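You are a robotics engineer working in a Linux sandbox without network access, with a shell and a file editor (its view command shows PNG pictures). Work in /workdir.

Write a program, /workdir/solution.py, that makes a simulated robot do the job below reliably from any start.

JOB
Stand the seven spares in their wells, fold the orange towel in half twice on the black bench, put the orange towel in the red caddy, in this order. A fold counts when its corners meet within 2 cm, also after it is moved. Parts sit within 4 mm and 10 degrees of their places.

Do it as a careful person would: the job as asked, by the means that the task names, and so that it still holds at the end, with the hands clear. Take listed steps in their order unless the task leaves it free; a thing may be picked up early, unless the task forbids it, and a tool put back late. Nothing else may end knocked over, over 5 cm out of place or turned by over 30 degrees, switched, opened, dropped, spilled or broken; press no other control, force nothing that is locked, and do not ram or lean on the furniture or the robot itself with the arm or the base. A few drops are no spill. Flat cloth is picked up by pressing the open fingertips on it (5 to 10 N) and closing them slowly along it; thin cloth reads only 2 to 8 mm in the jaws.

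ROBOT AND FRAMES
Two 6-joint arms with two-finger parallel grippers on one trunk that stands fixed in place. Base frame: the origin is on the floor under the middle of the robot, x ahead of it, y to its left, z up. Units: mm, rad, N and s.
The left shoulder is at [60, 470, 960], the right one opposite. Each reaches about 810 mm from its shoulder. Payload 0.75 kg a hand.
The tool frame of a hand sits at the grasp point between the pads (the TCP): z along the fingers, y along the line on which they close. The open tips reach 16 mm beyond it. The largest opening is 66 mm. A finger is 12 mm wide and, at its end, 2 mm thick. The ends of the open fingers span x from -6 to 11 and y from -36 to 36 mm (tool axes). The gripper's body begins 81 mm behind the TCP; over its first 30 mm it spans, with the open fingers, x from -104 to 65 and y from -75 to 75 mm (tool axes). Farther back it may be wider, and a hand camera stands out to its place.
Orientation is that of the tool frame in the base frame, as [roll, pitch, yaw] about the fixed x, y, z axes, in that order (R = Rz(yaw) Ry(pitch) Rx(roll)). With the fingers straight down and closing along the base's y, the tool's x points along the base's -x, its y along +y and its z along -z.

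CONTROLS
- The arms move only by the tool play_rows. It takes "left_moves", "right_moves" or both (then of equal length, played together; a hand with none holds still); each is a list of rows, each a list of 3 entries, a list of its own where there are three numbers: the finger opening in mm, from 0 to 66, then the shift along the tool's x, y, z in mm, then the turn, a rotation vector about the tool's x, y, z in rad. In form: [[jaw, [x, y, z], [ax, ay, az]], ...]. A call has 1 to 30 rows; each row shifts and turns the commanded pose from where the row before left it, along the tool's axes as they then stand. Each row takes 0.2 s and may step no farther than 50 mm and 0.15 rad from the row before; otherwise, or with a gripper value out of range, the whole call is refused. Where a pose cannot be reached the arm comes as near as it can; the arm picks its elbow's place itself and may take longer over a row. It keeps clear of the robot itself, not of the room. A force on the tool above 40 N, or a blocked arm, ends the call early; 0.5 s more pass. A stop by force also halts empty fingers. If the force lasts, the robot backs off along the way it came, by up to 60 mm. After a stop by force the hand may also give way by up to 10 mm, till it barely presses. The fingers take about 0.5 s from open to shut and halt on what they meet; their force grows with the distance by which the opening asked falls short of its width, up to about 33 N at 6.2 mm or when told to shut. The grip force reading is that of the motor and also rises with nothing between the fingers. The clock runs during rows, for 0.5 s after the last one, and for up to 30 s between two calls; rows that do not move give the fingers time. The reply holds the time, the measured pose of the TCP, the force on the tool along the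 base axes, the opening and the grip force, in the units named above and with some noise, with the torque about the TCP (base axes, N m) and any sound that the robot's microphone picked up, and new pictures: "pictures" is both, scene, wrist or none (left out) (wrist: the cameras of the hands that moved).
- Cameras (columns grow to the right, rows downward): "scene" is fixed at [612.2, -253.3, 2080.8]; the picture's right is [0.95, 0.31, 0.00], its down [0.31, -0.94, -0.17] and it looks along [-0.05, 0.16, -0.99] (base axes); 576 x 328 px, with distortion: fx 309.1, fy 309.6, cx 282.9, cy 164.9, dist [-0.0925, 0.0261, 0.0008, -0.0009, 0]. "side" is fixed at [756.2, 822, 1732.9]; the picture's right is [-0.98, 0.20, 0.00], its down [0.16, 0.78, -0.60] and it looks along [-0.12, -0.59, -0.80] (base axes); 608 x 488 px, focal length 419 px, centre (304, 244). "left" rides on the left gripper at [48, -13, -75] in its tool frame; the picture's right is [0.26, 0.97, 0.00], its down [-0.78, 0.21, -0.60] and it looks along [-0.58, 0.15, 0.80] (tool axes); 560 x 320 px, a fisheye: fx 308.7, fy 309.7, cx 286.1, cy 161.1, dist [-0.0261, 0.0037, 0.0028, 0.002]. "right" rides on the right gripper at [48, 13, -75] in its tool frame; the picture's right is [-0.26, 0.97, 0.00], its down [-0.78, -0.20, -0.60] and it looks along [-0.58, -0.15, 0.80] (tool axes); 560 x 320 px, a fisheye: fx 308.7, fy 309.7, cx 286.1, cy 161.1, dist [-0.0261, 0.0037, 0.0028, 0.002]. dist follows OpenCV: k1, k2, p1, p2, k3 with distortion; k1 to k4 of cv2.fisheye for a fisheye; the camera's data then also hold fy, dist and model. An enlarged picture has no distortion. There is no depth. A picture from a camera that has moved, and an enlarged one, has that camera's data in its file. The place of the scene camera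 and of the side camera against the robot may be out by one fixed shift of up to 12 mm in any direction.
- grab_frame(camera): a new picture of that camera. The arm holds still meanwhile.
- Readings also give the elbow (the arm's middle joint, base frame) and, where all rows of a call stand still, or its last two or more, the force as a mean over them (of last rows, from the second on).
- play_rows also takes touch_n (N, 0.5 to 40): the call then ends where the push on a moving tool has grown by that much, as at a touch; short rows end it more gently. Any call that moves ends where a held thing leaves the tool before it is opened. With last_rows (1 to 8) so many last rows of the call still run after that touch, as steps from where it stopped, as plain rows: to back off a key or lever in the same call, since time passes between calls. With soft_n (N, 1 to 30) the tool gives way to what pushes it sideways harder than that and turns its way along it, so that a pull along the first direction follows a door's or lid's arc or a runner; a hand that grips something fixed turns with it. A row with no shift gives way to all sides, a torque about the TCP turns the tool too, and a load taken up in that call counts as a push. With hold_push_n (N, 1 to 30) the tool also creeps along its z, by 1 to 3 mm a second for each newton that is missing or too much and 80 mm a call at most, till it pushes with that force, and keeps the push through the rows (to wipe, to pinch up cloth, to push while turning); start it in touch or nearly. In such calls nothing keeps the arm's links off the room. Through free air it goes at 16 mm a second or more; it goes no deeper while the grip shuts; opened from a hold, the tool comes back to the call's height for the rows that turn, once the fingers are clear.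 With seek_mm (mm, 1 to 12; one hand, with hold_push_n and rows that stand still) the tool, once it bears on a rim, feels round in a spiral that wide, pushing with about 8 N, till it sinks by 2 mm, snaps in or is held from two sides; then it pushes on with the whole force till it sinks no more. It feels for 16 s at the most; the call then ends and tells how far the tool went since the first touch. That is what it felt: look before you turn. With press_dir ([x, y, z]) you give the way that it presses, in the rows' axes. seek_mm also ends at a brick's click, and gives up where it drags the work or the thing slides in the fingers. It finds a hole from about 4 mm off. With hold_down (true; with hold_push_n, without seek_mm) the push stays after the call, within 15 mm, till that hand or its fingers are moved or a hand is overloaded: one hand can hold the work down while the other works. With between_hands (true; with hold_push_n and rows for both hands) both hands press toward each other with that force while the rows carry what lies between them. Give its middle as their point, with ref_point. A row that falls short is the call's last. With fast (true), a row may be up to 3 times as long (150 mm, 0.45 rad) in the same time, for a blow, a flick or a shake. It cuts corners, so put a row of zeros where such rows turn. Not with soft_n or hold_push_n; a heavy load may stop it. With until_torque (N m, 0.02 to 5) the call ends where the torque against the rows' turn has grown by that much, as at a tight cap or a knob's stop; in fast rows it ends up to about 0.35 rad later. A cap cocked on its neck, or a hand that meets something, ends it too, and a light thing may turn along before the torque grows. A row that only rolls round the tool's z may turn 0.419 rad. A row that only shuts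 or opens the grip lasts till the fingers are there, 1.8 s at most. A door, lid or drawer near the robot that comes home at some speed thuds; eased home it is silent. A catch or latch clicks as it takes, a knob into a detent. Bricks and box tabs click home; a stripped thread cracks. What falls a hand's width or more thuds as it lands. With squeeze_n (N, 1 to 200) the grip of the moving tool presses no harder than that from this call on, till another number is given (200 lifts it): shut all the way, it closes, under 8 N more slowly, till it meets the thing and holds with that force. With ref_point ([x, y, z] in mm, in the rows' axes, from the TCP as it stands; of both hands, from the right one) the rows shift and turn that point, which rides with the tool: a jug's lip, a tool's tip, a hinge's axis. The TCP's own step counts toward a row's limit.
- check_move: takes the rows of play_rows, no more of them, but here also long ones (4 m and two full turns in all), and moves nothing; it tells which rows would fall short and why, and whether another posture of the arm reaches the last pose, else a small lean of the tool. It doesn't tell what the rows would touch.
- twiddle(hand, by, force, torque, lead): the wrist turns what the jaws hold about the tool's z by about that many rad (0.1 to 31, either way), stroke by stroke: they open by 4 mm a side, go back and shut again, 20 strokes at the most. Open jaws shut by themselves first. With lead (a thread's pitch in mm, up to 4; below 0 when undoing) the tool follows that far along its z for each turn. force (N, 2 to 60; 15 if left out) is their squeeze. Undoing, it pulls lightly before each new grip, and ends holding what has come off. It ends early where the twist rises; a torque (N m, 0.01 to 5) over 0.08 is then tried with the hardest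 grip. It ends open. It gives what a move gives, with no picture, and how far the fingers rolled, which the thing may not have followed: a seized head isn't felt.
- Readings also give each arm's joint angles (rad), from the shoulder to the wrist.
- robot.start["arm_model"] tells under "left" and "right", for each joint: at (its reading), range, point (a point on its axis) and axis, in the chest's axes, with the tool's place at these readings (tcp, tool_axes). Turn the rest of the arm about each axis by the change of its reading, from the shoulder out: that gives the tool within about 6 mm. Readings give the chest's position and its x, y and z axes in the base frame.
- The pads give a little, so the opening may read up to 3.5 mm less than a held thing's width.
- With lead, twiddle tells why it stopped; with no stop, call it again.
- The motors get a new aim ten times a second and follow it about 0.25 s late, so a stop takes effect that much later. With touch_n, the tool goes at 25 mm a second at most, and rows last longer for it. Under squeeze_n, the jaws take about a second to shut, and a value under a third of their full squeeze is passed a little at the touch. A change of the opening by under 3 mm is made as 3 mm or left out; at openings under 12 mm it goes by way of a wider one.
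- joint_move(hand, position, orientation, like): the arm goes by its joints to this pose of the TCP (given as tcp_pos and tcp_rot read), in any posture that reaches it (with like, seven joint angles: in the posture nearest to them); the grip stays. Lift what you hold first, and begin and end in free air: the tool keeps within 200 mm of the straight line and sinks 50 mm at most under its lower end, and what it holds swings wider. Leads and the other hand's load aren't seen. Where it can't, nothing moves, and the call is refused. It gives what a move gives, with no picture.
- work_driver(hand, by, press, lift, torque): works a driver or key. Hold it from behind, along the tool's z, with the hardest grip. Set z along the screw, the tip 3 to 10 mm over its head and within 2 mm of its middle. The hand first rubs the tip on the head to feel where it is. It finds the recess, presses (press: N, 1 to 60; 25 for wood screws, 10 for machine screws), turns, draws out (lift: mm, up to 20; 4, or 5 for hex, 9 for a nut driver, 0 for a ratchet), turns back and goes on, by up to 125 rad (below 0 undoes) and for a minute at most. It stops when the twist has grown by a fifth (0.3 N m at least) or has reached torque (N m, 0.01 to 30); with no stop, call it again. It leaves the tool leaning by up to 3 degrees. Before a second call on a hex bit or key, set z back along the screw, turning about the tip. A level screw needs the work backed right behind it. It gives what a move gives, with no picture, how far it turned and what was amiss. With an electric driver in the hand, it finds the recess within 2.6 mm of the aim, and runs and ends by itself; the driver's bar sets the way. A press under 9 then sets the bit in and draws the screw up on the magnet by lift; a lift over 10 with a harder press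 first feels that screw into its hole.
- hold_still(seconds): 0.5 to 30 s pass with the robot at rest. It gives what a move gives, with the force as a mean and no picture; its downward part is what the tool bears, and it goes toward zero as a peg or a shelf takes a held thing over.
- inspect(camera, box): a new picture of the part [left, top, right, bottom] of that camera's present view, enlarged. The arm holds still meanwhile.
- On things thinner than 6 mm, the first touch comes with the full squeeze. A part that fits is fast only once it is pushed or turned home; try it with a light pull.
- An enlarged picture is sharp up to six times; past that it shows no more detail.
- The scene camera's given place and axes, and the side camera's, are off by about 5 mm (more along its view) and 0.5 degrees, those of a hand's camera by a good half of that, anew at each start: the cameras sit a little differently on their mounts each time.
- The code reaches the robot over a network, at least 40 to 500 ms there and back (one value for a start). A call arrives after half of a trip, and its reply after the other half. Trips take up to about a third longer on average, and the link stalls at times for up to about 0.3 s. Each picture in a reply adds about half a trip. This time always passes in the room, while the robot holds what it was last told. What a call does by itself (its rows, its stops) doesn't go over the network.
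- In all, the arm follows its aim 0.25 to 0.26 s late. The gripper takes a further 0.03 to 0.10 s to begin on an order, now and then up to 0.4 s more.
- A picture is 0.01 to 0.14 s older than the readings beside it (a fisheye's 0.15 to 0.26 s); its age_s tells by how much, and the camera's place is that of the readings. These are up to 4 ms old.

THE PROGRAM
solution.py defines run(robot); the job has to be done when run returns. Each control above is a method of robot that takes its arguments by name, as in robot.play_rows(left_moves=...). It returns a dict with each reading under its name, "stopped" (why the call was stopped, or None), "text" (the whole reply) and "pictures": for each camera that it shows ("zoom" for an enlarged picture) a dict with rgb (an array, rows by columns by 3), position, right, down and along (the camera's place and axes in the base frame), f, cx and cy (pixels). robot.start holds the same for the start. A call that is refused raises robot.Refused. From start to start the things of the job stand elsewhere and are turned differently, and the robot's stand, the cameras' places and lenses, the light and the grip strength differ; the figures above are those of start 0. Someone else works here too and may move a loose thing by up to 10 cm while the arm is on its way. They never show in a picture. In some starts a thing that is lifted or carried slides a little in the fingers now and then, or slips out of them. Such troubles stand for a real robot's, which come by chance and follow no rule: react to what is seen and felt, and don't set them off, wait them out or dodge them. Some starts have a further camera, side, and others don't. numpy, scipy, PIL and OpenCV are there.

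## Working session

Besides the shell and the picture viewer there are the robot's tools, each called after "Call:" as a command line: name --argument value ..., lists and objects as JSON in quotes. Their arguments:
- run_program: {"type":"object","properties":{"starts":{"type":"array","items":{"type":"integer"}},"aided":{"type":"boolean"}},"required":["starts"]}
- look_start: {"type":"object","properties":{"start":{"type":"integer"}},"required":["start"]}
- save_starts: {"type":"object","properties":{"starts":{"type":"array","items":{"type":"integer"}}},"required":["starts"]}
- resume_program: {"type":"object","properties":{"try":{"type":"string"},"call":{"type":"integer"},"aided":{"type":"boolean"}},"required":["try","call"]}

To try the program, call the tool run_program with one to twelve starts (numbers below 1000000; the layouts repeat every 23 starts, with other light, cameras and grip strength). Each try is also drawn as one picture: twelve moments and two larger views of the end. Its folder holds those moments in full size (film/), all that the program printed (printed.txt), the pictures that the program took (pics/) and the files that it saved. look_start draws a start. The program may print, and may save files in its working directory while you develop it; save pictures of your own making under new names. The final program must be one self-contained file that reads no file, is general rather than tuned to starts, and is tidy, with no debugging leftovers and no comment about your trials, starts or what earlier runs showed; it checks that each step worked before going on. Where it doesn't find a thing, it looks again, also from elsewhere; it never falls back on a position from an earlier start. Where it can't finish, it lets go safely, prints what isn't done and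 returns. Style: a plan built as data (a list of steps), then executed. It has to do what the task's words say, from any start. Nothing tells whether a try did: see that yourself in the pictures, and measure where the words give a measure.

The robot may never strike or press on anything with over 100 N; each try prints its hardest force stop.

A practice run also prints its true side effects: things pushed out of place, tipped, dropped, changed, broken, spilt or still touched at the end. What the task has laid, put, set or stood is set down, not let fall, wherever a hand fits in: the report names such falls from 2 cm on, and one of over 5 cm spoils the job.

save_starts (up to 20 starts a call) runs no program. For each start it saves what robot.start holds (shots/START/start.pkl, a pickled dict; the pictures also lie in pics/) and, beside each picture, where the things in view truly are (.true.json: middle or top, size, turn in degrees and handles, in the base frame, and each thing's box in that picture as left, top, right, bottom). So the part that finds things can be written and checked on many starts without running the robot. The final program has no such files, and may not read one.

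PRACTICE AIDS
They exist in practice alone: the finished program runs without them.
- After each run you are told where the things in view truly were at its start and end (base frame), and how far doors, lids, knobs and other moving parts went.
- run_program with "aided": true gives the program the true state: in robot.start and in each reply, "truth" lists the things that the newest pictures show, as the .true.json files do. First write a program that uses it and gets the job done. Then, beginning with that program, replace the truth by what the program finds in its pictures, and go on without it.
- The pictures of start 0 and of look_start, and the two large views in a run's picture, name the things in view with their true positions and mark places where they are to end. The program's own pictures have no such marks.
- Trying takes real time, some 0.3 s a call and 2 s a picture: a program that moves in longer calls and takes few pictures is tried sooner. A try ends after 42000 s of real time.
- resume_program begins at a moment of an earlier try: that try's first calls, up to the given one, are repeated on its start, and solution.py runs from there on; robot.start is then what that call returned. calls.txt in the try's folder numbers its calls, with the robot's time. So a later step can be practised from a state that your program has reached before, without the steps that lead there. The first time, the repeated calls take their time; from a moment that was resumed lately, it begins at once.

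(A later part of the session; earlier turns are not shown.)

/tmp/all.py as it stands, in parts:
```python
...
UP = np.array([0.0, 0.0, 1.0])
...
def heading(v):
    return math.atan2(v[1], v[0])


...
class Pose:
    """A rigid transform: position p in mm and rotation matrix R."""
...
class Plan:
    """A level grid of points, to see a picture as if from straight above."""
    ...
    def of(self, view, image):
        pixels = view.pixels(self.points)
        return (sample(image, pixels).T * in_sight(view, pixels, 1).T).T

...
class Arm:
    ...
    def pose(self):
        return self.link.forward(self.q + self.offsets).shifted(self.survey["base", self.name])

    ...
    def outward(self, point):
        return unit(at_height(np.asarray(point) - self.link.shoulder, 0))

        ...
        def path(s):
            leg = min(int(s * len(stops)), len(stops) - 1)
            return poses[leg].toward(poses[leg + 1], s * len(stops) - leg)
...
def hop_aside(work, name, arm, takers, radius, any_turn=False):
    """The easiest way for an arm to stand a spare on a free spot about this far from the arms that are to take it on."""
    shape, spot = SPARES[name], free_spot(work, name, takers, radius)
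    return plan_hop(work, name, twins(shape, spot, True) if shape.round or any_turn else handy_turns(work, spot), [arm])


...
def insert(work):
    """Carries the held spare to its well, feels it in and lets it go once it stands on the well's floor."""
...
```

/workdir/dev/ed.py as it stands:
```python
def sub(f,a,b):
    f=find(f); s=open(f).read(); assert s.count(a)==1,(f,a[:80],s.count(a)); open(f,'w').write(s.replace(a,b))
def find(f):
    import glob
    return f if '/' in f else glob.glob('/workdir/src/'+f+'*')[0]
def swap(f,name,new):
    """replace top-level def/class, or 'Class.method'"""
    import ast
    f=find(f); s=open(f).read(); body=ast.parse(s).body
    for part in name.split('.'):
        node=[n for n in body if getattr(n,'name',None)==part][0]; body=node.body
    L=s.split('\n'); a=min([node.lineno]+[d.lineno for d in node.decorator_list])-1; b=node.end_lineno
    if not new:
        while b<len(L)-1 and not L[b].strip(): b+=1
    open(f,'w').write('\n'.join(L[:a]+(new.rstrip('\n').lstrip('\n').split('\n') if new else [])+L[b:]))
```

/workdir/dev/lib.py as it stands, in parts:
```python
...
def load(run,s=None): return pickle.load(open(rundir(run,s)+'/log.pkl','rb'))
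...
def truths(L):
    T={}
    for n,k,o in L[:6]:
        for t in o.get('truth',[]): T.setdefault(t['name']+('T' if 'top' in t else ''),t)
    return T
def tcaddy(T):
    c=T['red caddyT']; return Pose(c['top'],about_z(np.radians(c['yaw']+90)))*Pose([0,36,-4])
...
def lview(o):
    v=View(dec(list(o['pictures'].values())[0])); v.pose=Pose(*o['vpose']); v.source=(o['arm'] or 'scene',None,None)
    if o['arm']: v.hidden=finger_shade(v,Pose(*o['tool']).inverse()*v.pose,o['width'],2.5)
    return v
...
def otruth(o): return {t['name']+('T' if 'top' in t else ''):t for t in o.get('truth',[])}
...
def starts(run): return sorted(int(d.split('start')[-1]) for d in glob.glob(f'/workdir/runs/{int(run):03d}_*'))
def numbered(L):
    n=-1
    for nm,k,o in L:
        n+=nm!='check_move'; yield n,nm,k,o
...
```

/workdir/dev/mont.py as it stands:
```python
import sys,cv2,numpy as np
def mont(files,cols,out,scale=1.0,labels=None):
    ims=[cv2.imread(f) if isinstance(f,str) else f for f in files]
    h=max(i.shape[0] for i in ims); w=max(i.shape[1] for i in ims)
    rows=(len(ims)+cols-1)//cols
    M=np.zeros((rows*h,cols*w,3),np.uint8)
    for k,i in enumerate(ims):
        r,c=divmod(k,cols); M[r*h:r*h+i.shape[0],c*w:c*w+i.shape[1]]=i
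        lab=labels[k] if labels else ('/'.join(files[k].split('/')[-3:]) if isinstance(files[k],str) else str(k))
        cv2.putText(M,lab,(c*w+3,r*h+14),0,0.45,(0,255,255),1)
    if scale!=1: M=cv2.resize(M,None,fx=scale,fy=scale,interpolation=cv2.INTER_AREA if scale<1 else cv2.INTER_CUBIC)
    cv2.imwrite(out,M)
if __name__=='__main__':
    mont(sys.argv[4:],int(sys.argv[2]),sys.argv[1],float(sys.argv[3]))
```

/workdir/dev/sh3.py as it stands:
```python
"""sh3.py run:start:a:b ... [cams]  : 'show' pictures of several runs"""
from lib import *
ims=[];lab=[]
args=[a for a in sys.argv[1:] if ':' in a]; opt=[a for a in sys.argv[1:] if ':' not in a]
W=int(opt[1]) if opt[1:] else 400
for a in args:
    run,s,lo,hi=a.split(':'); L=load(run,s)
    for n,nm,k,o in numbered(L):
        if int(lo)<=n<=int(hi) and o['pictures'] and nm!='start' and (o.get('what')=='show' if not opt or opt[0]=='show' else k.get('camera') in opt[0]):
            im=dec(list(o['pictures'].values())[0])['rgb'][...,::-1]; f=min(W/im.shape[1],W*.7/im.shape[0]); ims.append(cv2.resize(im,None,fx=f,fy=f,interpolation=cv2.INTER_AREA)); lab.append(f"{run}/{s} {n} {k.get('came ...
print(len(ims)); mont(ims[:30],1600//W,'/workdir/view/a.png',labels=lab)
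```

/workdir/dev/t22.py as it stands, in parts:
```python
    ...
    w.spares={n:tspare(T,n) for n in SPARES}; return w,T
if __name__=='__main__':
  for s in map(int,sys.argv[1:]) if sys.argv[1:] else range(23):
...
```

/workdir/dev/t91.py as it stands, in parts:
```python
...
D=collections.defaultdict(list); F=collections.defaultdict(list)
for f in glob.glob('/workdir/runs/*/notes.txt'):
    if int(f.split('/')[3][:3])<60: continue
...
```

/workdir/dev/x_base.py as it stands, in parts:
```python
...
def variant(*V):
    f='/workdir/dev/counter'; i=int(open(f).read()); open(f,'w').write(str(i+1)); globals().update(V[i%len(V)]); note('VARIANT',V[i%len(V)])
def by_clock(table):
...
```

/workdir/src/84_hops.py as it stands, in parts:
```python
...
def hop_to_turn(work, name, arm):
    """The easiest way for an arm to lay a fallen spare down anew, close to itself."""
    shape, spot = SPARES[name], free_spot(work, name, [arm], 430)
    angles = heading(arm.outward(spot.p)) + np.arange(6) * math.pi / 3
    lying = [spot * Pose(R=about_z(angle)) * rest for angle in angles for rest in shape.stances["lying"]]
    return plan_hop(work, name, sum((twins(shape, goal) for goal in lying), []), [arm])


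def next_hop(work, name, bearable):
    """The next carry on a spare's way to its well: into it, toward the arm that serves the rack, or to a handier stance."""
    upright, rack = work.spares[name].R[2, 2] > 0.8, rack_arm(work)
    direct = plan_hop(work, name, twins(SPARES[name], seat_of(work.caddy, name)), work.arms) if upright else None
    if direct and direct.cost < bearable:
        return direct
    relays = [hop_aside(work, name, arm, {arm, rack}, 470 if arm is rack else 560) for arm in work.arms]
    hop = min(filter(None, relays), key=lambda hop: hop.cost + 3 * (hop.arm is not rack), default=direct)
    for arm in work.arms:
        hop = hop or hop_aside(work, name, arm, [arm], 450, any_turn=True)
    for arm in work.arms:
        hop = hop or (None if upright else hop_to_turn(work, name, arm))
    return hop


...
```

View /workdir/view/a.png

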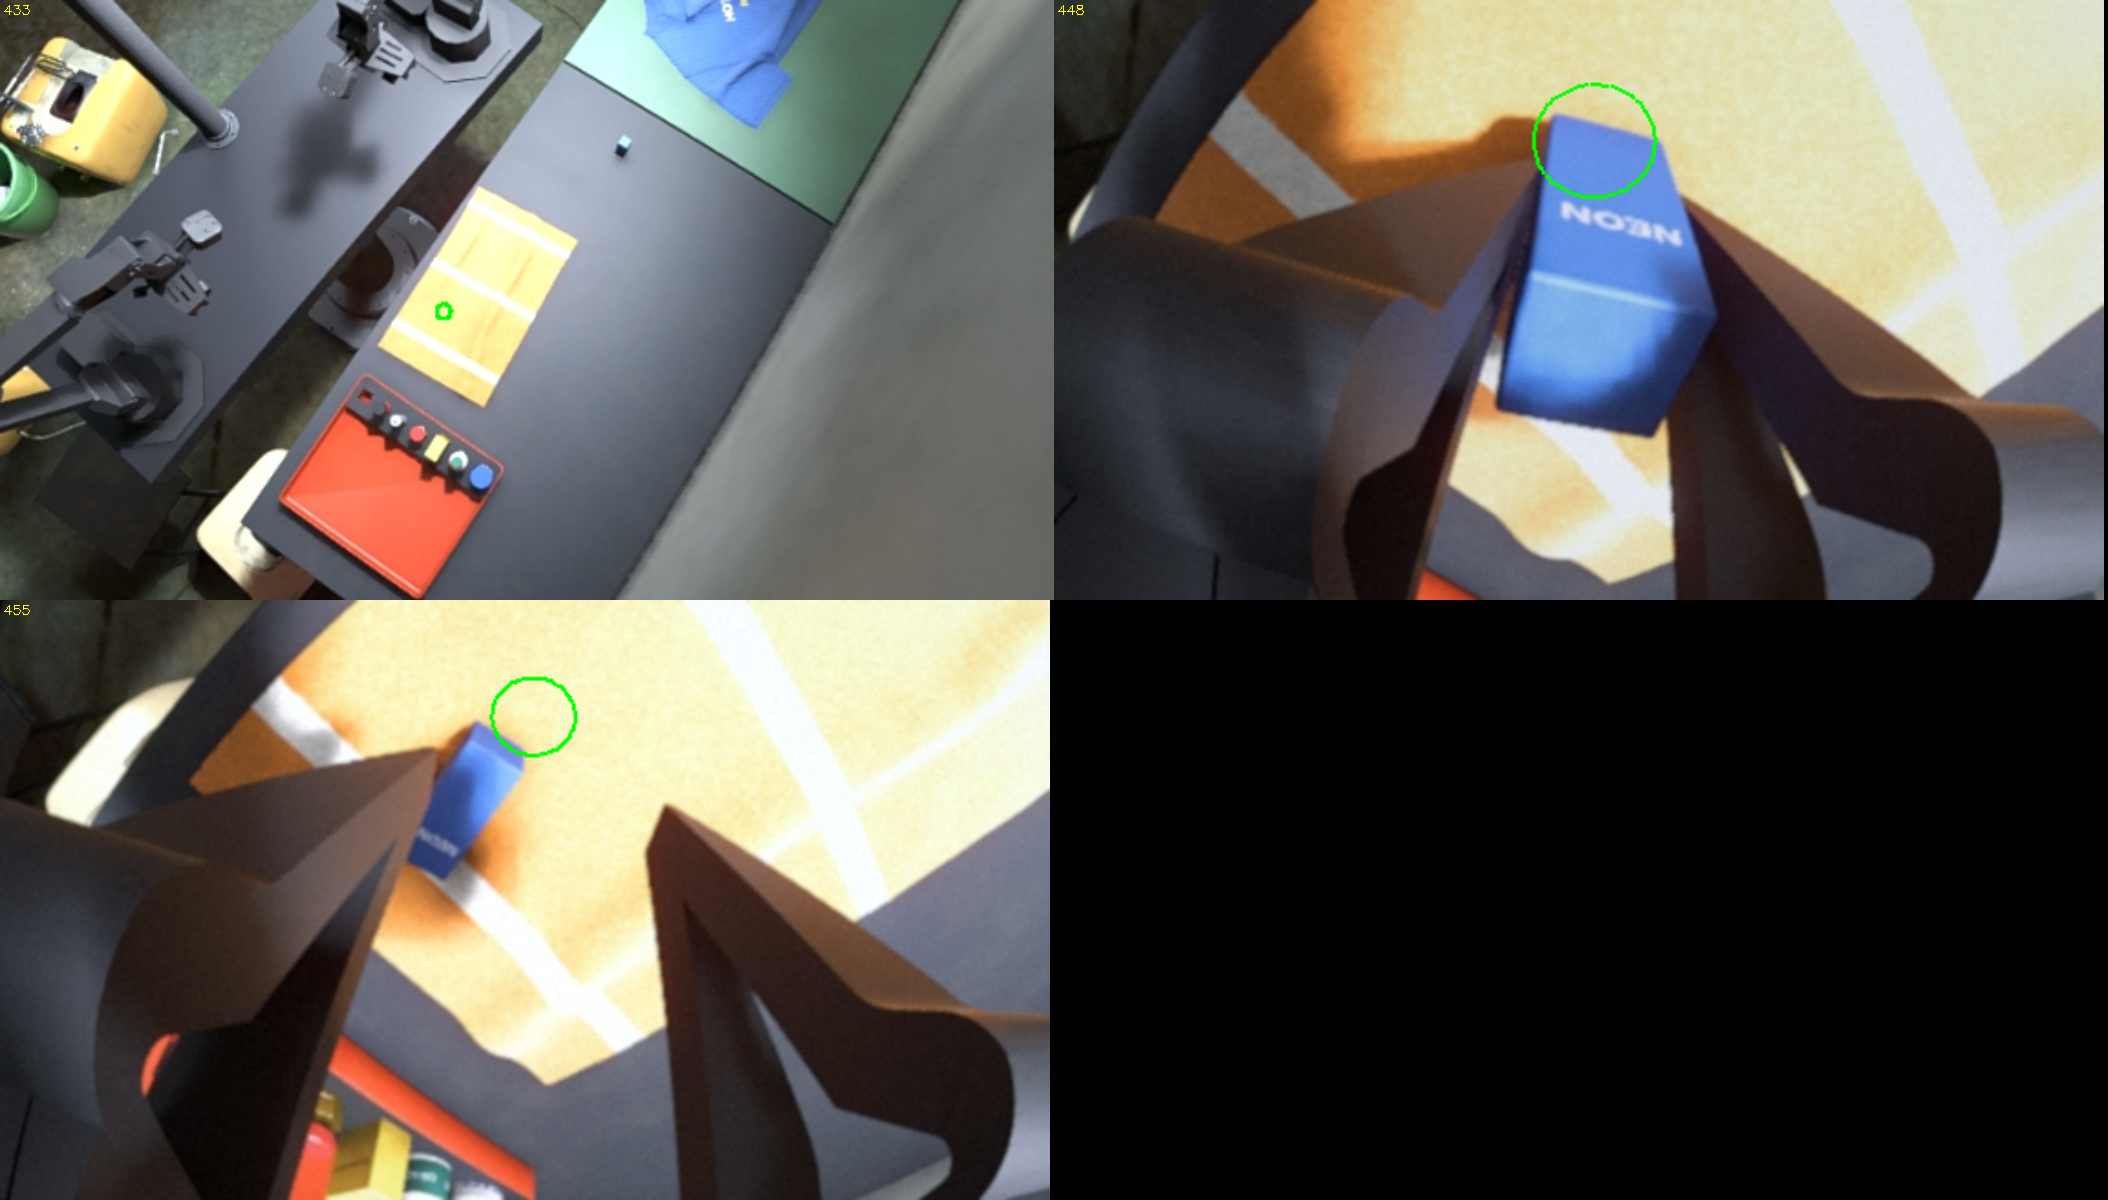

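```bash
cd /workdir && cat > /tmp/e.py <<'EOF'
import sys; sys.path.insert(0,'/workdir/dev')
from ed import *
sub('84','''to lay a fallen spare down anew, close to itself."""''','''to lay a fallen spare down anew, close by and with its top not toward the arm."""''')
sub('84','heading(arm.outward(spot.p)) + np.arange(6) * math.pi / 3','heading(arm.outward(spot.p)) + np.arange(-2, 3) + work.dice.uniform(-0.2, 0.2)')
sub('84','''    for arm in work.arms:
        hop = hop or hop_aside(work, name, arm, [arm], 450, any_turn=True)
    for arm in work.arms:
''','''    arms = sorted(work.arms, key=lambda arm: arm is not rack)
    for arm in arms:
        hop = hop or hop_aside(work, name, arm, [arm], 450, any_turn=True)
    for arm in arms:
''')
EOF
python3 /tmp/e.py; for s in 230 225 235; do echo == $s; sed -n '/STEP fold the towel in half along/,$p' runs/079_start$s/notes.txt | grep -vE "seat|towel \[|CHECKP" | sed 's/  */ /g' | cut -d' ' -f2- | uniq | cut -c1-130; done; sed -n 60,140p dev/x_base.py | grep -n "TRUE" 
```

```text
== 230
STEP fold the towel in half along its length
TRUE ((385 -198 1) (638 -187 4) (619 211 1) (375 200 1)) 0.97 gaps (253 244 398 398 471 468)
spread 0 0
end left [376.7 200.5 621.4 210.3] [-3.4 -1.9 1.4 -0. ]
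wrinkle shift -0.85
end right [ 381.9 -204.3 636.8 -194.9] [ 1.6 -1.2 0. -1.1]
wrinkle shift 2.09
pressed ([ 1. -0.7 1.2] [0.4 0.8 2.3])
pinched (([-0.1 3.1 1.1] 10.90) ([-1.4 -4.8 2.4] 4.40))
TRUE ((374 -176 7) (377 -179 1) (388 219 1) (404 221 7)) 0.51 gaps (4 16 398 398 395 401)
STEP fold the towel in half across
TRUE ((374 -176 7) (377 -179 1) (388 219 1) (404 221 7)) 0.51 gaps (4 16 398 398 395 401)
end left [391. 218.1 523.5 209.7] [ 7.3 -5.7 16.7 -1.6]
scoop down [ 0.9 0.3 -1.7]
entered [0.5 1.4 1.5]
scoop in [ 0.3 -0.3 2. ]
dragged -2.23
clamped [-2. -0.7 -3.3] 5.10
end scene [359.8 21. 478.1 2.2] [-12. 1.2 -24.6 -13.4]
laid 33.77 40.16 [ 2.5 -1.1 3. ] 4.80
TRUE ((362 29 7) (367 23 1) (357 31 19) (372 7 13)) 0.27 gaps (8 28 13 24 5 17)
STEP square the towel's corners
TRUE ((362 29 7) (367 23 1) (357 31 19) (372 7 13)) 0.27 gaps (8 28 13 24 5 17)
stagger 16.50 13.71
end right [350.9 4.4 488. 2. ] [ 1.7 -2. 3.5 17.4]
squared 13 [1.7 0.7 0.8]
TRUE ((362 29 7) (367 23 1) (357 32 20) (373 13 14)) 0.27 gaps (8 25 13 19 6 12)
stagger 11.50 8.58
STEP put the towel in the caddy
TRUE ((362 29 7) (367 23 1) (357 32 20) (373 13 14)) 0.27 gaps (8 25 13 19 6 12)
end right [351.1 11.1 486.8 -1.6] [ 1.5 -0. 0.3 -5. ]
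scoop down [ 2.7 0.2 -4.6]
entered [ 3. -4.3 -1.6]
scoop in [-0.2 -0.8 -0.5]
dragged 3
clamped [ 0.3 0.2 -3.2] 9.20
TRUE ((417 -367 10) (415 -372 5) (419 -362 22) (402 -385 21)) 0.26 gaps (5 29 11 23 5 18)
STEP square the towel's corners in the caddy
TRUE ((417 -367 10) (415 -372 5) (419 -362 22) (402 -385 21)) 0.26 gaps (5 29 11 23 5 18)
stagger 15.00 0.00
STEP check that the spares still stand in their wells
== 225
STEP fold the towel in half along its length
TRUE ((296 -131 1) (544 -180 3) (621 210 1) (381 258 1)) 0.97 gaps (253 245 398 398 471 467)
spread 0 0
end left [383.6 258.9 623.7 213. ] [-5.1 -1.9 0.3 -1.1]
wrinkle shift -1.95
end right [ 298. -133.9 550. -183. ] [ 1.3 -0.2 2. 0.1]
wrinkle shift 3.08
pressed ([-0.3 -0. 2.4] [-0.3 -1.8 2.7])
STOPPED stopped in row 3 (right hand): the held thing left the tool; the commanded pose is now the (42.20 41.10)
STOPPED stopped in row 1 (left hand): the held thing left the tool; the commanded pose is now the (37.00 38.00)
pinched (([-1.3 4.5 2.5] 4.00) ([-2.6 -4.7 2.5] 4.40))
TRUE ((324 -164 7) (325 -163 1) (360 229 1) (357 234 7)) 0.52 gaps (1 6 394 399 395 398)
STEP fold the towel in half across
TRUE ((324 -164 7) (325 -163 1) (360 229 1) (357 234 7)) 0.52 gaps (1 6 394 399 395 398)
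end left [359.5 232.9 489.7 221.5] [ 4.7 -3.2 4.9 -4.8]
scoop down [-0.2 1.1 -3. ]
entered [-1. -0.1 -0. ]
scoop in [-0.2 2.2 1. ]
dragged 3
clamped [-1.1 3.1 -4.9] 4.70
end scene [323.4 20.4 444.9 4.6] [-11.4 1.1 -22.3 -4.6]
laid 29.12 35.56 [5.8 3.8 2.7] 4.70
TRUE ((324 28 6) (327 23 1) (324 28 18) (323 11 13)) 0.27 gaps (6 17 6 17 0 13)
STEP square the towel's corners
TRUE ((324 28 6) (327 23 1) (324 28 18) (323 11 13)) 0.27 gaps (6 17 6 17 0 13)
stagger 14.00 9.71
end right [324.7 10.1 454.5 2.3] [ 4. 0.6 -0.2 14.3]
squared 12.00 [-1.4 -1. -2.3]
TRUE ((323 28 6) (327 23 1) (323 31 20) (323 14 13)) 0.27 gaps (6 17 9 14 3 10)
stagger 11.50 5.73
STEP put the towel in the caddy
TRUE ((323 28 6) (327 23 1) (323 31 20) (323 14 13)) 0.27 gaps (6 17 9 14 3 10)
end right [322.8 14.3 454.4 1.7] [ 3. -0.3 -0.7 0. ]
scoop down [ 0.8 0. -4. ]
entered [ 1. -2.3 -1. ]
scoop in [-3.1 -1.5 1.8]
dragged 3
clamped [-2.1 -1.5 -1.3] 8.80
TRUE ((318 -345 11) (316 -345 5) (315 -351 23) (299 -353 18)) 0.26 gaps (2 16 6 21 7 19)
STEP square the towel's corners in the caddy
TRUE ((318 -345 11) (316 -345 5) (315 -351 23) (299 -353 18)) 0.26 gaps (2 16 6 21 7 19)
stagger 10.50 0.00
STEP check that the spares still stand in their wells
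== 235
STEP fold the towel in half along its length
TRUE ((312 -186 1) (564 -180 3) (554 217 1) (310 212 1)) 0.98 gaps (252 244 397 398 470 467)
spread 0 0
end left [311.7 212.1 557. 215.3] [-6.6 -2.6 -0.6 -3.6]
wrinkle shift -0.76
end right [ 311.4 -186.9 568.3 -182.5] [0.7 1.3 0.1 3.1]
wrinkle shift 0.47
pressed ([-1.8 -0.2 4. ] [ 1.1 -0.6 2.1])
pinched (([-3. -0.3 4. ] 3.80) ([ 0.8 -3.7 2.4] 4.10))
TRUE ((328 -176 6) (331 -176 1) (365 222 1) (357 221 6)) 0.51 gaps (3 8 399 398 400 398)
STEP fold the towel in half across
TRUE ((328 -176 6) (331 -176 1) (365 222 1) (357 221 6)) 0.51 gaps (3 8 399 398 400 398)
end left [359. 221.7 491.5 207.9] [ 3.9 -1.7 6.1 -4.4]
scoop down [ 1. 0.8 -4.9]
entered [-0.1 -0.4 -1.7]
scoop in [-0.9 1.4 2.8]
dragged -8.24
clamped [-2.9 2.2 -4.5] 4.70
end scene [334.3 25.2 451.9 1.4] [ -2.5 6. -16.6 -8.7]
laid 30.79 45.01 [3.6 1.4 5.4] 4.70
TRUE ((333 25 7) (337 22 1) (337 40 19) (340 22 14)) 0.27 gaps (5 18 18 8 16 3)
STEP square the towel's corners
TRUE ((333 25 7) (337 22 1) (337 40 19) (340 22 14)) 0.27 gaps (5 18 18 8 16 3)
stagger 16.50 4.04
end right [336.7 29.6 470.3 -1.4] [ 2.3 5.4 6.5 -6.8]
squared 13 [ 1.6 -3.1 -2.7]
TRUE ((333 36 6) (338 39 1) (336 46 23) (340 32 12)) 0.26 gaps (6 15 7 8 10 7)
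stagger 8.00 -5.81
STEP put the towel in the caddy
TRUE ((333 36 6) (338 39 1) (336 46 23) (340 32 12)) 0.26 gaps (6 15 7 8 10 7)
end right [335.4 41.4 460.4 -3. ] [-1.2 5.5 -1.6 -0.4]
scoop down [ 0.9 1.3 -3. ]
entered [ 4.7 -5.6 0. ]
scoop in [-0.4 -2.5 1. ]
dragged 3
clamped [ 0.7 -0.7 0.7] 9.40
TRUE ((264 -357 10) (279 -355 5) (279 -362 23) (263 -369 18)) 0.27 gaps (15 17 7 12 16 21)
STEP square the towel's corners in the caddy
TRUE ((264 -357 10) (279 -355 5) (279 -362 23) (263 -369 18)) 0.27 gaps (15 17 7 12 16 21)
stagger 13.00 0.00
STEP check that the spares still stand in their wells
31:        c=np.array(t['own_corners']); note('TRUE',(c-[0,0,w.bench]).astype(int).tolist(),t['lies_open'],'gaps',[round(length((c[i]-c[j])[:2])) for i,j in((0,1),(2,3),(1,2),(0,3),(0,2),(1,3))])
```

```bash
cd /workdir/dev && cat > tw.py <<'EOF'
"""towel statistics: tw.py first_run [last_run]"""
import glob,re,sys,numpy as np
np.set_printoptions(precision=0,suppress=True,linewidth=200)
def parse(f):
    R={}; step=None
    for l in open(f):
        if ' STEP ' in l: step=next((k for k,p in (('f1','along its'),('f2','across'),('s2','corners in the'),('s1','corners'),('st','put the towel'),('end','still stand')) if p in l),None)
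        if step and ' TRUE ' in l: R[step]=np.array(re.findall(r'-?\d+',l.split('TRUE')[1].split('))')[0]),float).reshape(4,3)
        if 'pinched' in l: R.setdefault('w',re.findall(r'\] ([\d.]+)\)',l))
        if 'stagger' in l: R.setdefault('sg',[]).append(round(max(map(float,l.split()[-2:]))))
        if 'dragged' in l: R.setdefault('dr',[]).append(round(float(l.split()[-1])))
        if 'squared' in l: R['n']=R.get('n',0)+1
    return R
def gap(c): return max(np.linalg.norm((a-b)[:2]) for a in c for b in c)
if __name__=='__main__':
  lo=int(sys.argv[1]); hi=int(sys.argv[2]) if sys.argv[2:] else 999; G=[]
  for f in sorted(glob.glob('/workdir/runs/*/notes.txt')):
    n=f.split('/')[3]
    if not lo<=int(n[:3])<=hi: continue
    R=parse(f)
    if 's2' not in R: continue
    G.append(gap(R['s2']))
    if G[-1]>=float(sys.argv[3] if sys.argv[3:] else 0):
        f1=R.get('f1'); rel=lambda k:' '.join('%d,%d'%tuple((R[k][i]-R[k][1])[:2]) for i in (0,3,2)) if k in R else ''
        print(n[1:].replace('_start','/'),','.join(R.get('w',[])),'f1 %d,%d %d,%d'%(*(f1[0]-f1[1])[:2],*(f1[3]-f1[2])[:2]) if f1 is not None else '','| f2',rel('f2'),'| s1',rel('s1'),'| end',rel('s2'),'=%d'%round(G[-1]),R['sg'],R.get('dr'))
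  print(len(G),np.percentile(G,[25,50,75,90]),np.sort(G)[-8:])
EOF
python3 tw.py 60 999 15
```

```text
60/50 3.50,3.80 f1 -8,-2 -3,2 | f2 -9,4 -8,-12 -11,7 | s1 -9,2 -8,-13 -11,3 | end 2,3 -10,-6 2,7 =18 [16, 12, 14, 12, 11, 11] None
61/127 3.90,3.90 f1 -4,-3 -3,-1 | f2 -5,2 -4,-12 -7,4 | s1 -6,5 -4,-5 -9,6 | end 1,1 -6,-5 7,3 =15 [12, 10, 16, 11] [3, 3]
64/149 4.00,4.30 f1 -3,-1 -5,2 | f2 -4,3 -7,-10 -6,8 | s1 -5,2 -6,-4 -7,10 | end 0,-1 -10,-5 5,-1 =16 [14, 8, 12, 10] [1, 3]
64/47 3.90,3.90 f1 -2,-3 -8,1 | f2 -5,4 -8,-10 -9,7 | s1 -6,1 -7,0 -7,8 | end -1,2 -12,-2 3,5 =17 [18, 14, 4, 16, 14, 13] [0, 3]
64/5 3.70,4.60 f1 -3,-1 -6,0 | f2 -3,0 12,-2 10,9 | s1 -2,0 13,-2 7,5 | end -1,0 -4,-18 4,-5 =18 [14, 8, 8] [-3, -8]
68/156 4.00,4.60 f1 -7,1 -3,2 | f2 -8,6 -2,-5 -4,14 | s1 -6,9 -2,1 -5,17 | end 3,2 -12,-9 4,-3 =19 [15, 11, 16] [3, 3]
68/164 3.90,4.20 f1 12,-10 -8,-9 | f2 9,-8 -2,-5 -2,-1 | s1 9,-8 -2,-5 -2,-1 | end -8,-13 -8,-4 -3,-2 =15 [-3, 0] [3, 3]
68/168 3.70,4.00 f1 -4,1 -5,0 | f2 -5,4 -1,-8 -3,11 | s1 -4,6 1,-3 -5,11 | end 2,3 -9,-6 5,1 =16 [14, 10, 14] [1, 3]
78/218 4.10,3.70 f1 -3,-1 -10,0 | f2 -4,1 -5,-6 -5,9 | s1 -4,1 -5,-2 -7,6 | end -12,-11 -17,-9 -5,-8 =19 [14, 8, 12] [0, -11]
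78/221 3.70,4.00 f1 -2,-1 -12,-1 | f2 -5,3 2,-10 -2,8 | s1 -6,5 1,-6 -3,9 | end 1,2 -8,-11 7,-4 =17 [12, 8, 12] [2, 2]
79/225 4.00,4.40 f1 -1,-1 -3,5 | f2 -3,5 -4,-12 -3,5 | s1 -4,5 -4,-9 -4,8 | end 2,0 -17,-8 -1,-6 =21 [14, 12, 10] [3, 3]
79/229 4.00,4.00 f1 -1,0 -9,3 | f2 -3,4 -2,-6 -4,10 | s1 -3,2 -2,-3 -6,7 | end -1,-6 -7,-8 7,-1 =16 [14, 7, 12] [2, 3]
79/230 10.90,4.40 f1 -3,3 16,2 | f2 -5,6 5,-16 -10,8 | s1 -5,6 6,-10 -10,9 | end 2,5 -13,-13 4,10 =29 [16, 12, 15] [-2, 3]
79/234 4.00,6.80 f1 -1,2 -4,2 | f2 -2,3 -3,-10 -3,8 | s1 -2,1 -3,-9 -4,7 | end 2,0 -15,-5 4,-1 =19 [16, 12, 15] [2, 3]
79/235 3.80,4.10 f1 -3,0 -8,-1 | f2 -4,3 3,0 0,18 | s1 -5,-3 2,-7 -2,7 | end -15,-2 -16,-14 0,-7 =21 [16, 8, 13] [-8, 3]
51 [10. 12. 15. 19.] [18. 18. 19. 19. 19. 21. 21. 29.]
```

```bash
cd /workdir/dev && cat > tw2.py <<'EOF'
from tw import *
np.set_printoptions(precision=2,suppress=True,linewidth=200)
X=[];Y=[];F=[];S=[];N=[]
lo=int(sys.argv[1]) if sys.argv[1:] else 60
for f in sorted(glob.glob('/workdir/runs/*/notes.txt')):
    n=f.split('/')[3]
    if int(n[:3])<lo: continue
    R=parse(f)
    if not all(k in R for k in('f1','f2','s1','s2')): continue
    f1=R['f1'][:,:2]; al=(f1[2]+f1[3]-f1[0]-f1[1]); al/=np.linalg.norm(al); ac=np.array([al[1],-al[0]]); B=np.array([ac,al])
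    X.append([*B@(f1[0]-f1[1]),*B@(f1[3]-f1[2])])
    rel=lambda k,B:np.concatenate([B@(R[k][i]-R[k][1])[:2] for i in (0,3,2)])
    F.append(rel('f2',B)); S.append(rel('s1',B)); Y.append(rel('s2',np.array([-al,ac]))); N.append(R.get('n',0))
X,F,S,Y,N=map(np.array,(X,F,S,Y,N))
print(len(X),'f1 (c0-c1, c3-c2) across,along',X.mean(0),X.std(0))
for nm,A in(('f2',F),('s1',S),('end',Y)):
    print(nm,'c0,c3,c2 (in from side, in from end)',A.mean(0),A.std(0),'c3-c2',(A[:,2:4]-A[:,4:]).mean(0),(A[:,2:4]-A[:,4:]).std(0))
for m,nm in((N==0,'no nudge'),(N>0,'nudged')): print(nm,m.sum(),[ (A[m,3]-A[m,5]).mean().round(1) for A in (F,S,Y)],[ (A[m,3]-A[m,5]).std().round(1) for A in (F,S,Y)])
A=np.column_stack([X[:,[0,2]]-X[:,[0,2]].mean(0),np.ones(len(X))]); C=np.linalg.lstsq(A,Y,rcond=None)[0]; print(C); print(np.linalg.lstsq(A,F,rcond=None)[0])
def score(Y):
    P=np.concatenate([np.zeros((len(Y),1,2)),Y.reshape(-1,3,2)],1); D=np.linalg.norm(P[:,:,None]-P[:,None],axis=3).max((1,2)); return D
import itertools
res=[]
for r,l,ax,ay in itertools.product(range(-4,14,2),range(-10,5,2),range(-4,5,2),range(-4,5,2)):
    D=score(Y+r*C[0]+l*C[1]+[0,0,ax,ay,ax,ay]); res.append((np.mean(D**4)**.25,r,l,ax,ay,np.median(D),*np.sort(D)[-4:]))
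res.sort(); print(np.array(res[:5])); print(np.array([r for r in res if r[1:5]==(0,0,0,0)]))
EOF
python3 tw2.py
```

```text
51 f1 (c0-c1, c3-c2) across,along [-2.42 -1.17 -4.73 -0.03] [2.54 1.73 3.85 1.98]
f2 c0,c3,c2 (in from side, in from end) [-3.75  1.82 -4.28 -4.82 -4.14  8.14] [2.3  2.02 4.31 4.48 3.63 3.01] c3-c2 [ -0.14 -12.97] [3.23 4.27]
s1 c0,c3,c2 (in from side, in from end) [-3.82  2.1  -4.39 -2.3  -4.92  8.16] [2.35 2.64 4.48 4.13 3.6  3.04] c3-c2 [  0.53 -10.46] [3.63 3.55]
end c0,c3,c2 (in from side, in from end) [ 0.15 -0.84  2.33 -7.25 -0.31  3.92] [3.26 3.49 5.82 3.96 4.58 3.51] c3-c2 [  2.64 -11.17] [5.03 3.15]
no nudge 20 [np.float64(-9.2), np.float64(-9.2), np.float64(-9.5)] [np.float64(2.7), np.float64(2.7), np.float64(2.6)]
nudged 31 [np.float64(-15.4), np.float64(-11.3), np.float64(-12.2)] [np.float64(3.1), np.float64(3.8), np.float64(3.0)]
[[ 0.69 -0.36 -0.01 -0.1   0.19 -0.39]
 [-0.21  0.17  0.02 -0.1  -0.5  -0.11]
 [ 0.15 -0.84  2.33 -7.25 -0.31  3.92]]
[[ 0.85 -0.53  0.27 -0.14  0.26 -0.62]
 [-0.02  0.08  0.12 -0.26 -0.3  -0.17]
 [-3.75  1.82 -4.28 -4.82 -4.14  8.14]]
[[14.18  4.   -4.   -2.    2.   11.21 18.35 19.44 20.3  25.58]
 [14.18  4.   -6.   -2.    0.   11.48 19.62 19.98 20.83 24.74]
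 [14.18  4.   -4.   -2.    0.   11.21 19.44 19.8  20.3  25.58]
 [14.22  2.   -6.   -4.    0.   11.91 18.42 18.52 19.35 25.42]
 [14.22  4.   -6.   -2.    2.   11.46 18.94 19.98 20.83 24.74]]
[[15.25  0.    0.    0.    0.   12.17 19.42 20.62 21.26 28.6 ]]
```

```bash
cd /workdir/dev && grep -h pinched ../runs/0[67]*/notes.txt | grep -oE '\] [0-9.]+\)' | tr -d '])' | sort -n | tail -12 | tr '\n' ' '; grep -E "end left|pinched|STEP fold" ../runs/079_start230/notes.txt | cut -c1-40; python3 sh3.py 79:230:517:560 "scene left" 400
```

```text
 4.60  4.60  4.60  4.60  4.60  5.00  5.20  6.80  7.50  7.80  8.20  10.90 [513] STEP fold the towel in half along 
[518] end left [376.7 200.5 621.4 210.3]
[528] pinched (([-0.1  3.1  1.1] 10.90) 
[537] STEP fold the towel in half across
[541] end left [391.  218.1 523.5 209.7]
11
```

View /workdir/view/a.png

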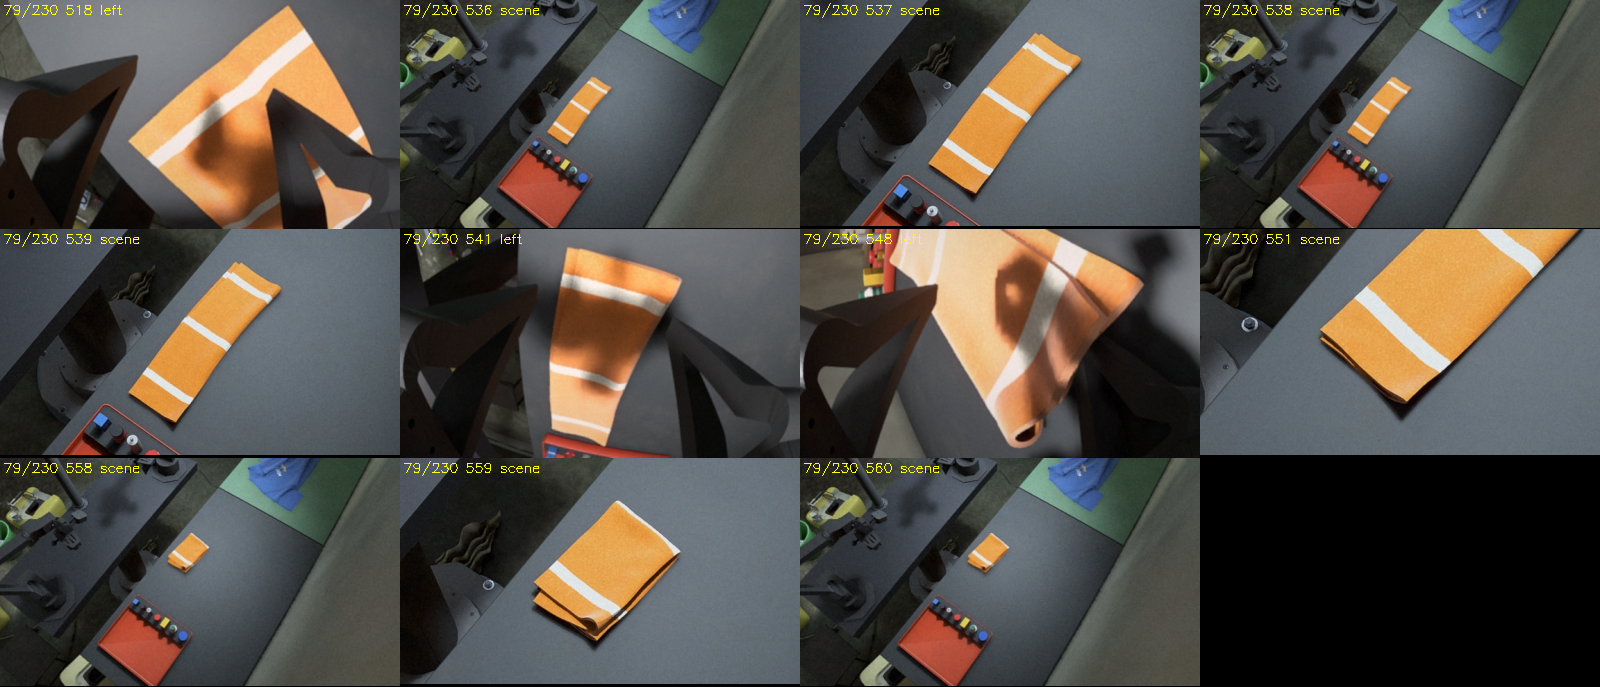

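```bash
cd /workdir/dev && cat > tw3.py <<'EOF'
from tw import *
for f in sorted(glob.glob('/workdir/runs/*/notes.txt')):
    R=parse(f)
    if 'w' in R and 'f1' in R:
        f1=R['f1']; e=((f1[3]-f1[2])[0],(f1[0]-f1[1])[0])
        if max(map(float,R['w']))>4.9 or max(abs(e[0]+4),abs(e[1]+2))>6: print(f.split('/')[3],R['w'],e,round(gap(R['s2'])) if 's2' in R else None)
EOF
python3 tw3.py; ls ../runs | cut -c1-3 | uniq -c | tr '\n' ' '; sed -n 60,140p x_base.py
```

```text
      1 002       1 004       1 005       5 006       1 007       3 008       1 009       2 010       1 011       1 012       1 013       1 014       1 015       1 016       1 017       1 018       1 019       1 020       1 021       1 022       1 023       1 024       1 025      10 026       1 027       3 028       8 029      12 030       1 032       1 033       1 034       1 035       1 036       1 037       1 038       1 039       1 040       1 041       1 042       1 043       1 044       1 045      12 046       1 047       1 048       1 049       1 050       1 051       1 052       1 053       1 054       1 055       1 056       1 057       1 058       1 059       9 060       1 061       1 062      10 063      10 064       1 065       1 066      10 067      10 068       1 075      12 076       3 077      12 078      12 079 _wp=Rig.with_pose
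def _wp2(self,view,arm):
    v=_wp(self,view,arm); tag(vpose=(v.pose.p,v.pose.R),arm=arm and arm.name,tool=arm and (arm.pose.p,arm.pose.R),width=arm and arm.width,bench=self.survey.bench if 'bench' in self.survey.blocks else None); return v
Rig.with_pose=_wp2
import types,io
class _P(pickle.Pickler):
    def persistent_id(s,o):
        if isinstance(o,Rec): return 'ROBOT'
        if isinstance(o,(type,types.FunctionType)) and globals().get(o.__name__) is o: return o.__name__
def ncalls(): return BASE[0]+sum(1 for x in LOG if x[0] not in('start','check_move'))
BASE=[0]
def checkpoint(w,label=''):
    n=ncalls()
    with open(f'ck{n}.pkl','wb') as f: _P(f).dump(w)
    note('CHECKPOINT',n,label)
def restore(r,run,n):
    class U(pickle.Unpickler):
        def persistent_load(s,i): return r if i=='ROBOT' else globals()[i]
    w=U(open(f'/workdir/runs/{run}/ck{n}.pkl','rb')).load(); BASE[0]=n
    for k,v in vars(Workplace(types.SimpleNamespace(start=start_of(run)))).items(): vars(w).setdefault(k,v)
    return w
def start_of(run):
    d=dict(pickle.load(open('/workdir/shots/0/start.pkl','rb'))); return d
def note(*a): NOTES.append('[%d] '%ncalls()+' '.join(fmt(x) for x in a))
def show(w,p,rad=100):
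    if globals().get('SHOW') and 'side' in w.rig.lenses: xzoom(w.rig.robot,'side',w.rig.lenses['side'],p,rad); tag(what='show')
_ft=find_towel
def find_towel(w):
    v=_ft(w); globals().get('SHOW')==2 and tag(what='show'); t=truths(LOG[-1][2]).get('orange towel')
    if t and (t['lies_open']<.94 or len(w.seated)==7):
        c=np.array(t['own_corners']); note('TRUE',(c-[0,0,w.bench]).astype(int).tolist(),t['lies_open'],'gaps',[round(length((c[i]-c[j])[:2])) for i,j in((0,1),(2,3),(1,2),(0,3),(0,2),(1,3))])
    return v
def peek(w,arm,rad=70):
    if globals().get('SHOW'):
        show(w,arm.pose(UP*16),rad); tr(w,arm); w.rig.look(arm); tag(what='show')
def tr(w,arm=None):
    t=truths(LOG[-1][2]).get('orange towel')
    if t and arm: note('true in tool',arm.pose.inverse()(t['own_corners']).round().astype(int).tolist(),arm.width)
    elif t:
        c=np.array(t['own_corners']); note('true',(c-[0,0,w.bench]).astype(int).tolist(),t['lies_open'],'gaps',[round(length((c[i]-c[j])[:2])) for i,j in((0,1),(2,3),(1,2),(0,3),(0,2),(1,3))])
def variant(*V):
    f='/workdir/dev/counter'; i=int(open(f).read()); open(f,'w').write(str(i+1)); globals().update(V[i%len(V)]); note('VARIANT',V[i%len(V)])
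def by_clock(table):
    """pick the run dir whose checkpoint matches the resumed state"""
    def f(robot):
        import glob
        for d in sorted(glob.glob('/workdir/runs/%s_*'%table[0])):
            for l in open(d+'/notes.txt').read().split('STEP ')[table[1]:table[1]+1]:
                m=re.search(r'CHECKPOINT (\d+)',l)
                if m and d.endswith('start%d'%table[2][int(open('/workdir/dev/counter').read())%len(table[2])]):
                    i=int(open('/workdir/dev/counter').read()); open('/workdir/dev/counter','w').write(str(i+1))
                    note('RESUMED',d,m[1]); return os.path.basename(d),int(m[1]),table[1]
    return f

_ss=sight_spare
def sight_spare(work,arm,name,reach):
    pose=work.spares[name]; best=_ss(work,arm,name,reach)
    tag(what="sight", name=name, fit=best and (best.pose.p, best.pose.R))
    note("sight", name, best and (best.likeness, best.share, work.spares[name].minus(pose) * [1, 1, 1, 57, 57, 57]))
    return bestTraceback (most recent call last):
  File "/workdir/dev/tw3.py", line 3, in <module>
    R=parse(f)
  File "/workdir/dev/tw.py", line 11, in parse
    if 'dragged' in l: R.setdefault('dr',[]).append(round(float(l.split()[-1])))
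                                                          ~~~~~^^^^^^^^^^^^^^^
ValueError: could not convert string to float: '0.5}'
```

```bash
cd /workdir/dev && sed -i "s/if 'dragged' in l:/if '] dragged' in l:/" tw.py && python3 tw3.py | sed 's/np.float64//g'
```

```text
Traceback (most recent call last):
  File "/workdir/dev/tw3.py", line 3, in <module>
    R=parse(f)
  File "/workdir/dev/tw.py", line 11, in parse
    if '] dragged' in l: R.setdefault('dr',[]).append(round(float(l.split()[-1])))
                                                            ~~~~~^^^^^^^^^^^^^^^
ValueError: could not convert string to float: '0.5}'
```

```bash
cd /workdir/dev && sed -i "s/if '\] dragged' in l:/if '] dragged' in l and '}' not in l:/" tw.py && python3 tw3.py | sed 's/np.float64//g'
```

```text
046_start115 ['3.00', '4.20'] ((-13.0), (-5.0)) None
048_start115 ['3.80', '4.80'] ((-37.0), (1.0)) None
050_start115 ['4.20', '7.40'] ((-4.0), (-7.0)) None
052_start115 ['5.00', '0.00'] ((-244.0), (-253.0)) None
054_start115 ['0.00', '4.50'] ((-244.0), (-253.0)) None
055_start115 ['4.20', '0.00'] ((-244.0), (-253.0)) None
056_start115 ['4.20', '5.10'] ((16.0), (-1.0)) None
058_start115 ['4.20', '4.00'] ((-4.0), (-9.0)) None
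059_start115 ['10.90', '3.80'] ((-22.0), (28.0)) None
062_start127 ['3.90', '8.20'] ((-9.0), (-1.0)) None
064_start141 ['4.20', '4.40'] ((-18.0), (-3.0)) None
064_start146 ['7.50', '4.50'] ((-4.0), (-1.0)) 15
068_start164 ['3.90', '4.20'] ((-8.0), (12.0)) 15
068_start165 ['7.80', '0.00'] ((-186.0), (-255.0)) None
078_start201 ['3.80', '4.10'] ((-11.0), (-4.0)) 14
078_start214 ['4.00', '5.00'] ((-4.0), (-2.0)) 11
078_start221 ['3.70', '4.00'] ((-12.0), (-2.0)) 17
079_start230 ['10.90', '4.40'] ((16.0), (-3.0)) 29
079_start232 ['3.90', '4.20'] ((-12.0), (-2.0)) 10
079_start234 ['4.00', '6.80'] ((-4.0), (-1.0)) 19
```

```bash
cd /workdir/dev && cat > fin.py <<'EOF'
"""fin.py run [step] : plan views of the towel at the end"""
from lib import *
ims=[];lab=[]
for s in starts(int(sys.argv[1])):
    L=load(sys.argv[1],s); O=[o for n,nm,k,o in numbered(L) if o.get('what')=='towel']
    o=O[-1]; v=lview(o); c=np.array(o['corners']); m=c.mean(0)+UP*16; t=otruth(o).get('orange towel')
    T=truths(L); p=Plan(Pose(m,tcaddy(T).R),(125,90),0.65); im=np.ascontiguousarray(p.of(v,v.rgb.astype(np.float32)).astype(np.uint8)[...,::-1])
    for q,col in zip(t['own_corners'],((255,0,0),(0,0,0),(0,255,0),(255,0,255))):
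        ray=np.array(q)+(o['bench'] or 0)*0-v.pose.p
    ims.append(im); lab.append(str(s))
mont(ims,4,'/workdir/view/a.png',labels=lab)
EOF
python3 fin.py 79
```

```text
(no output)
```

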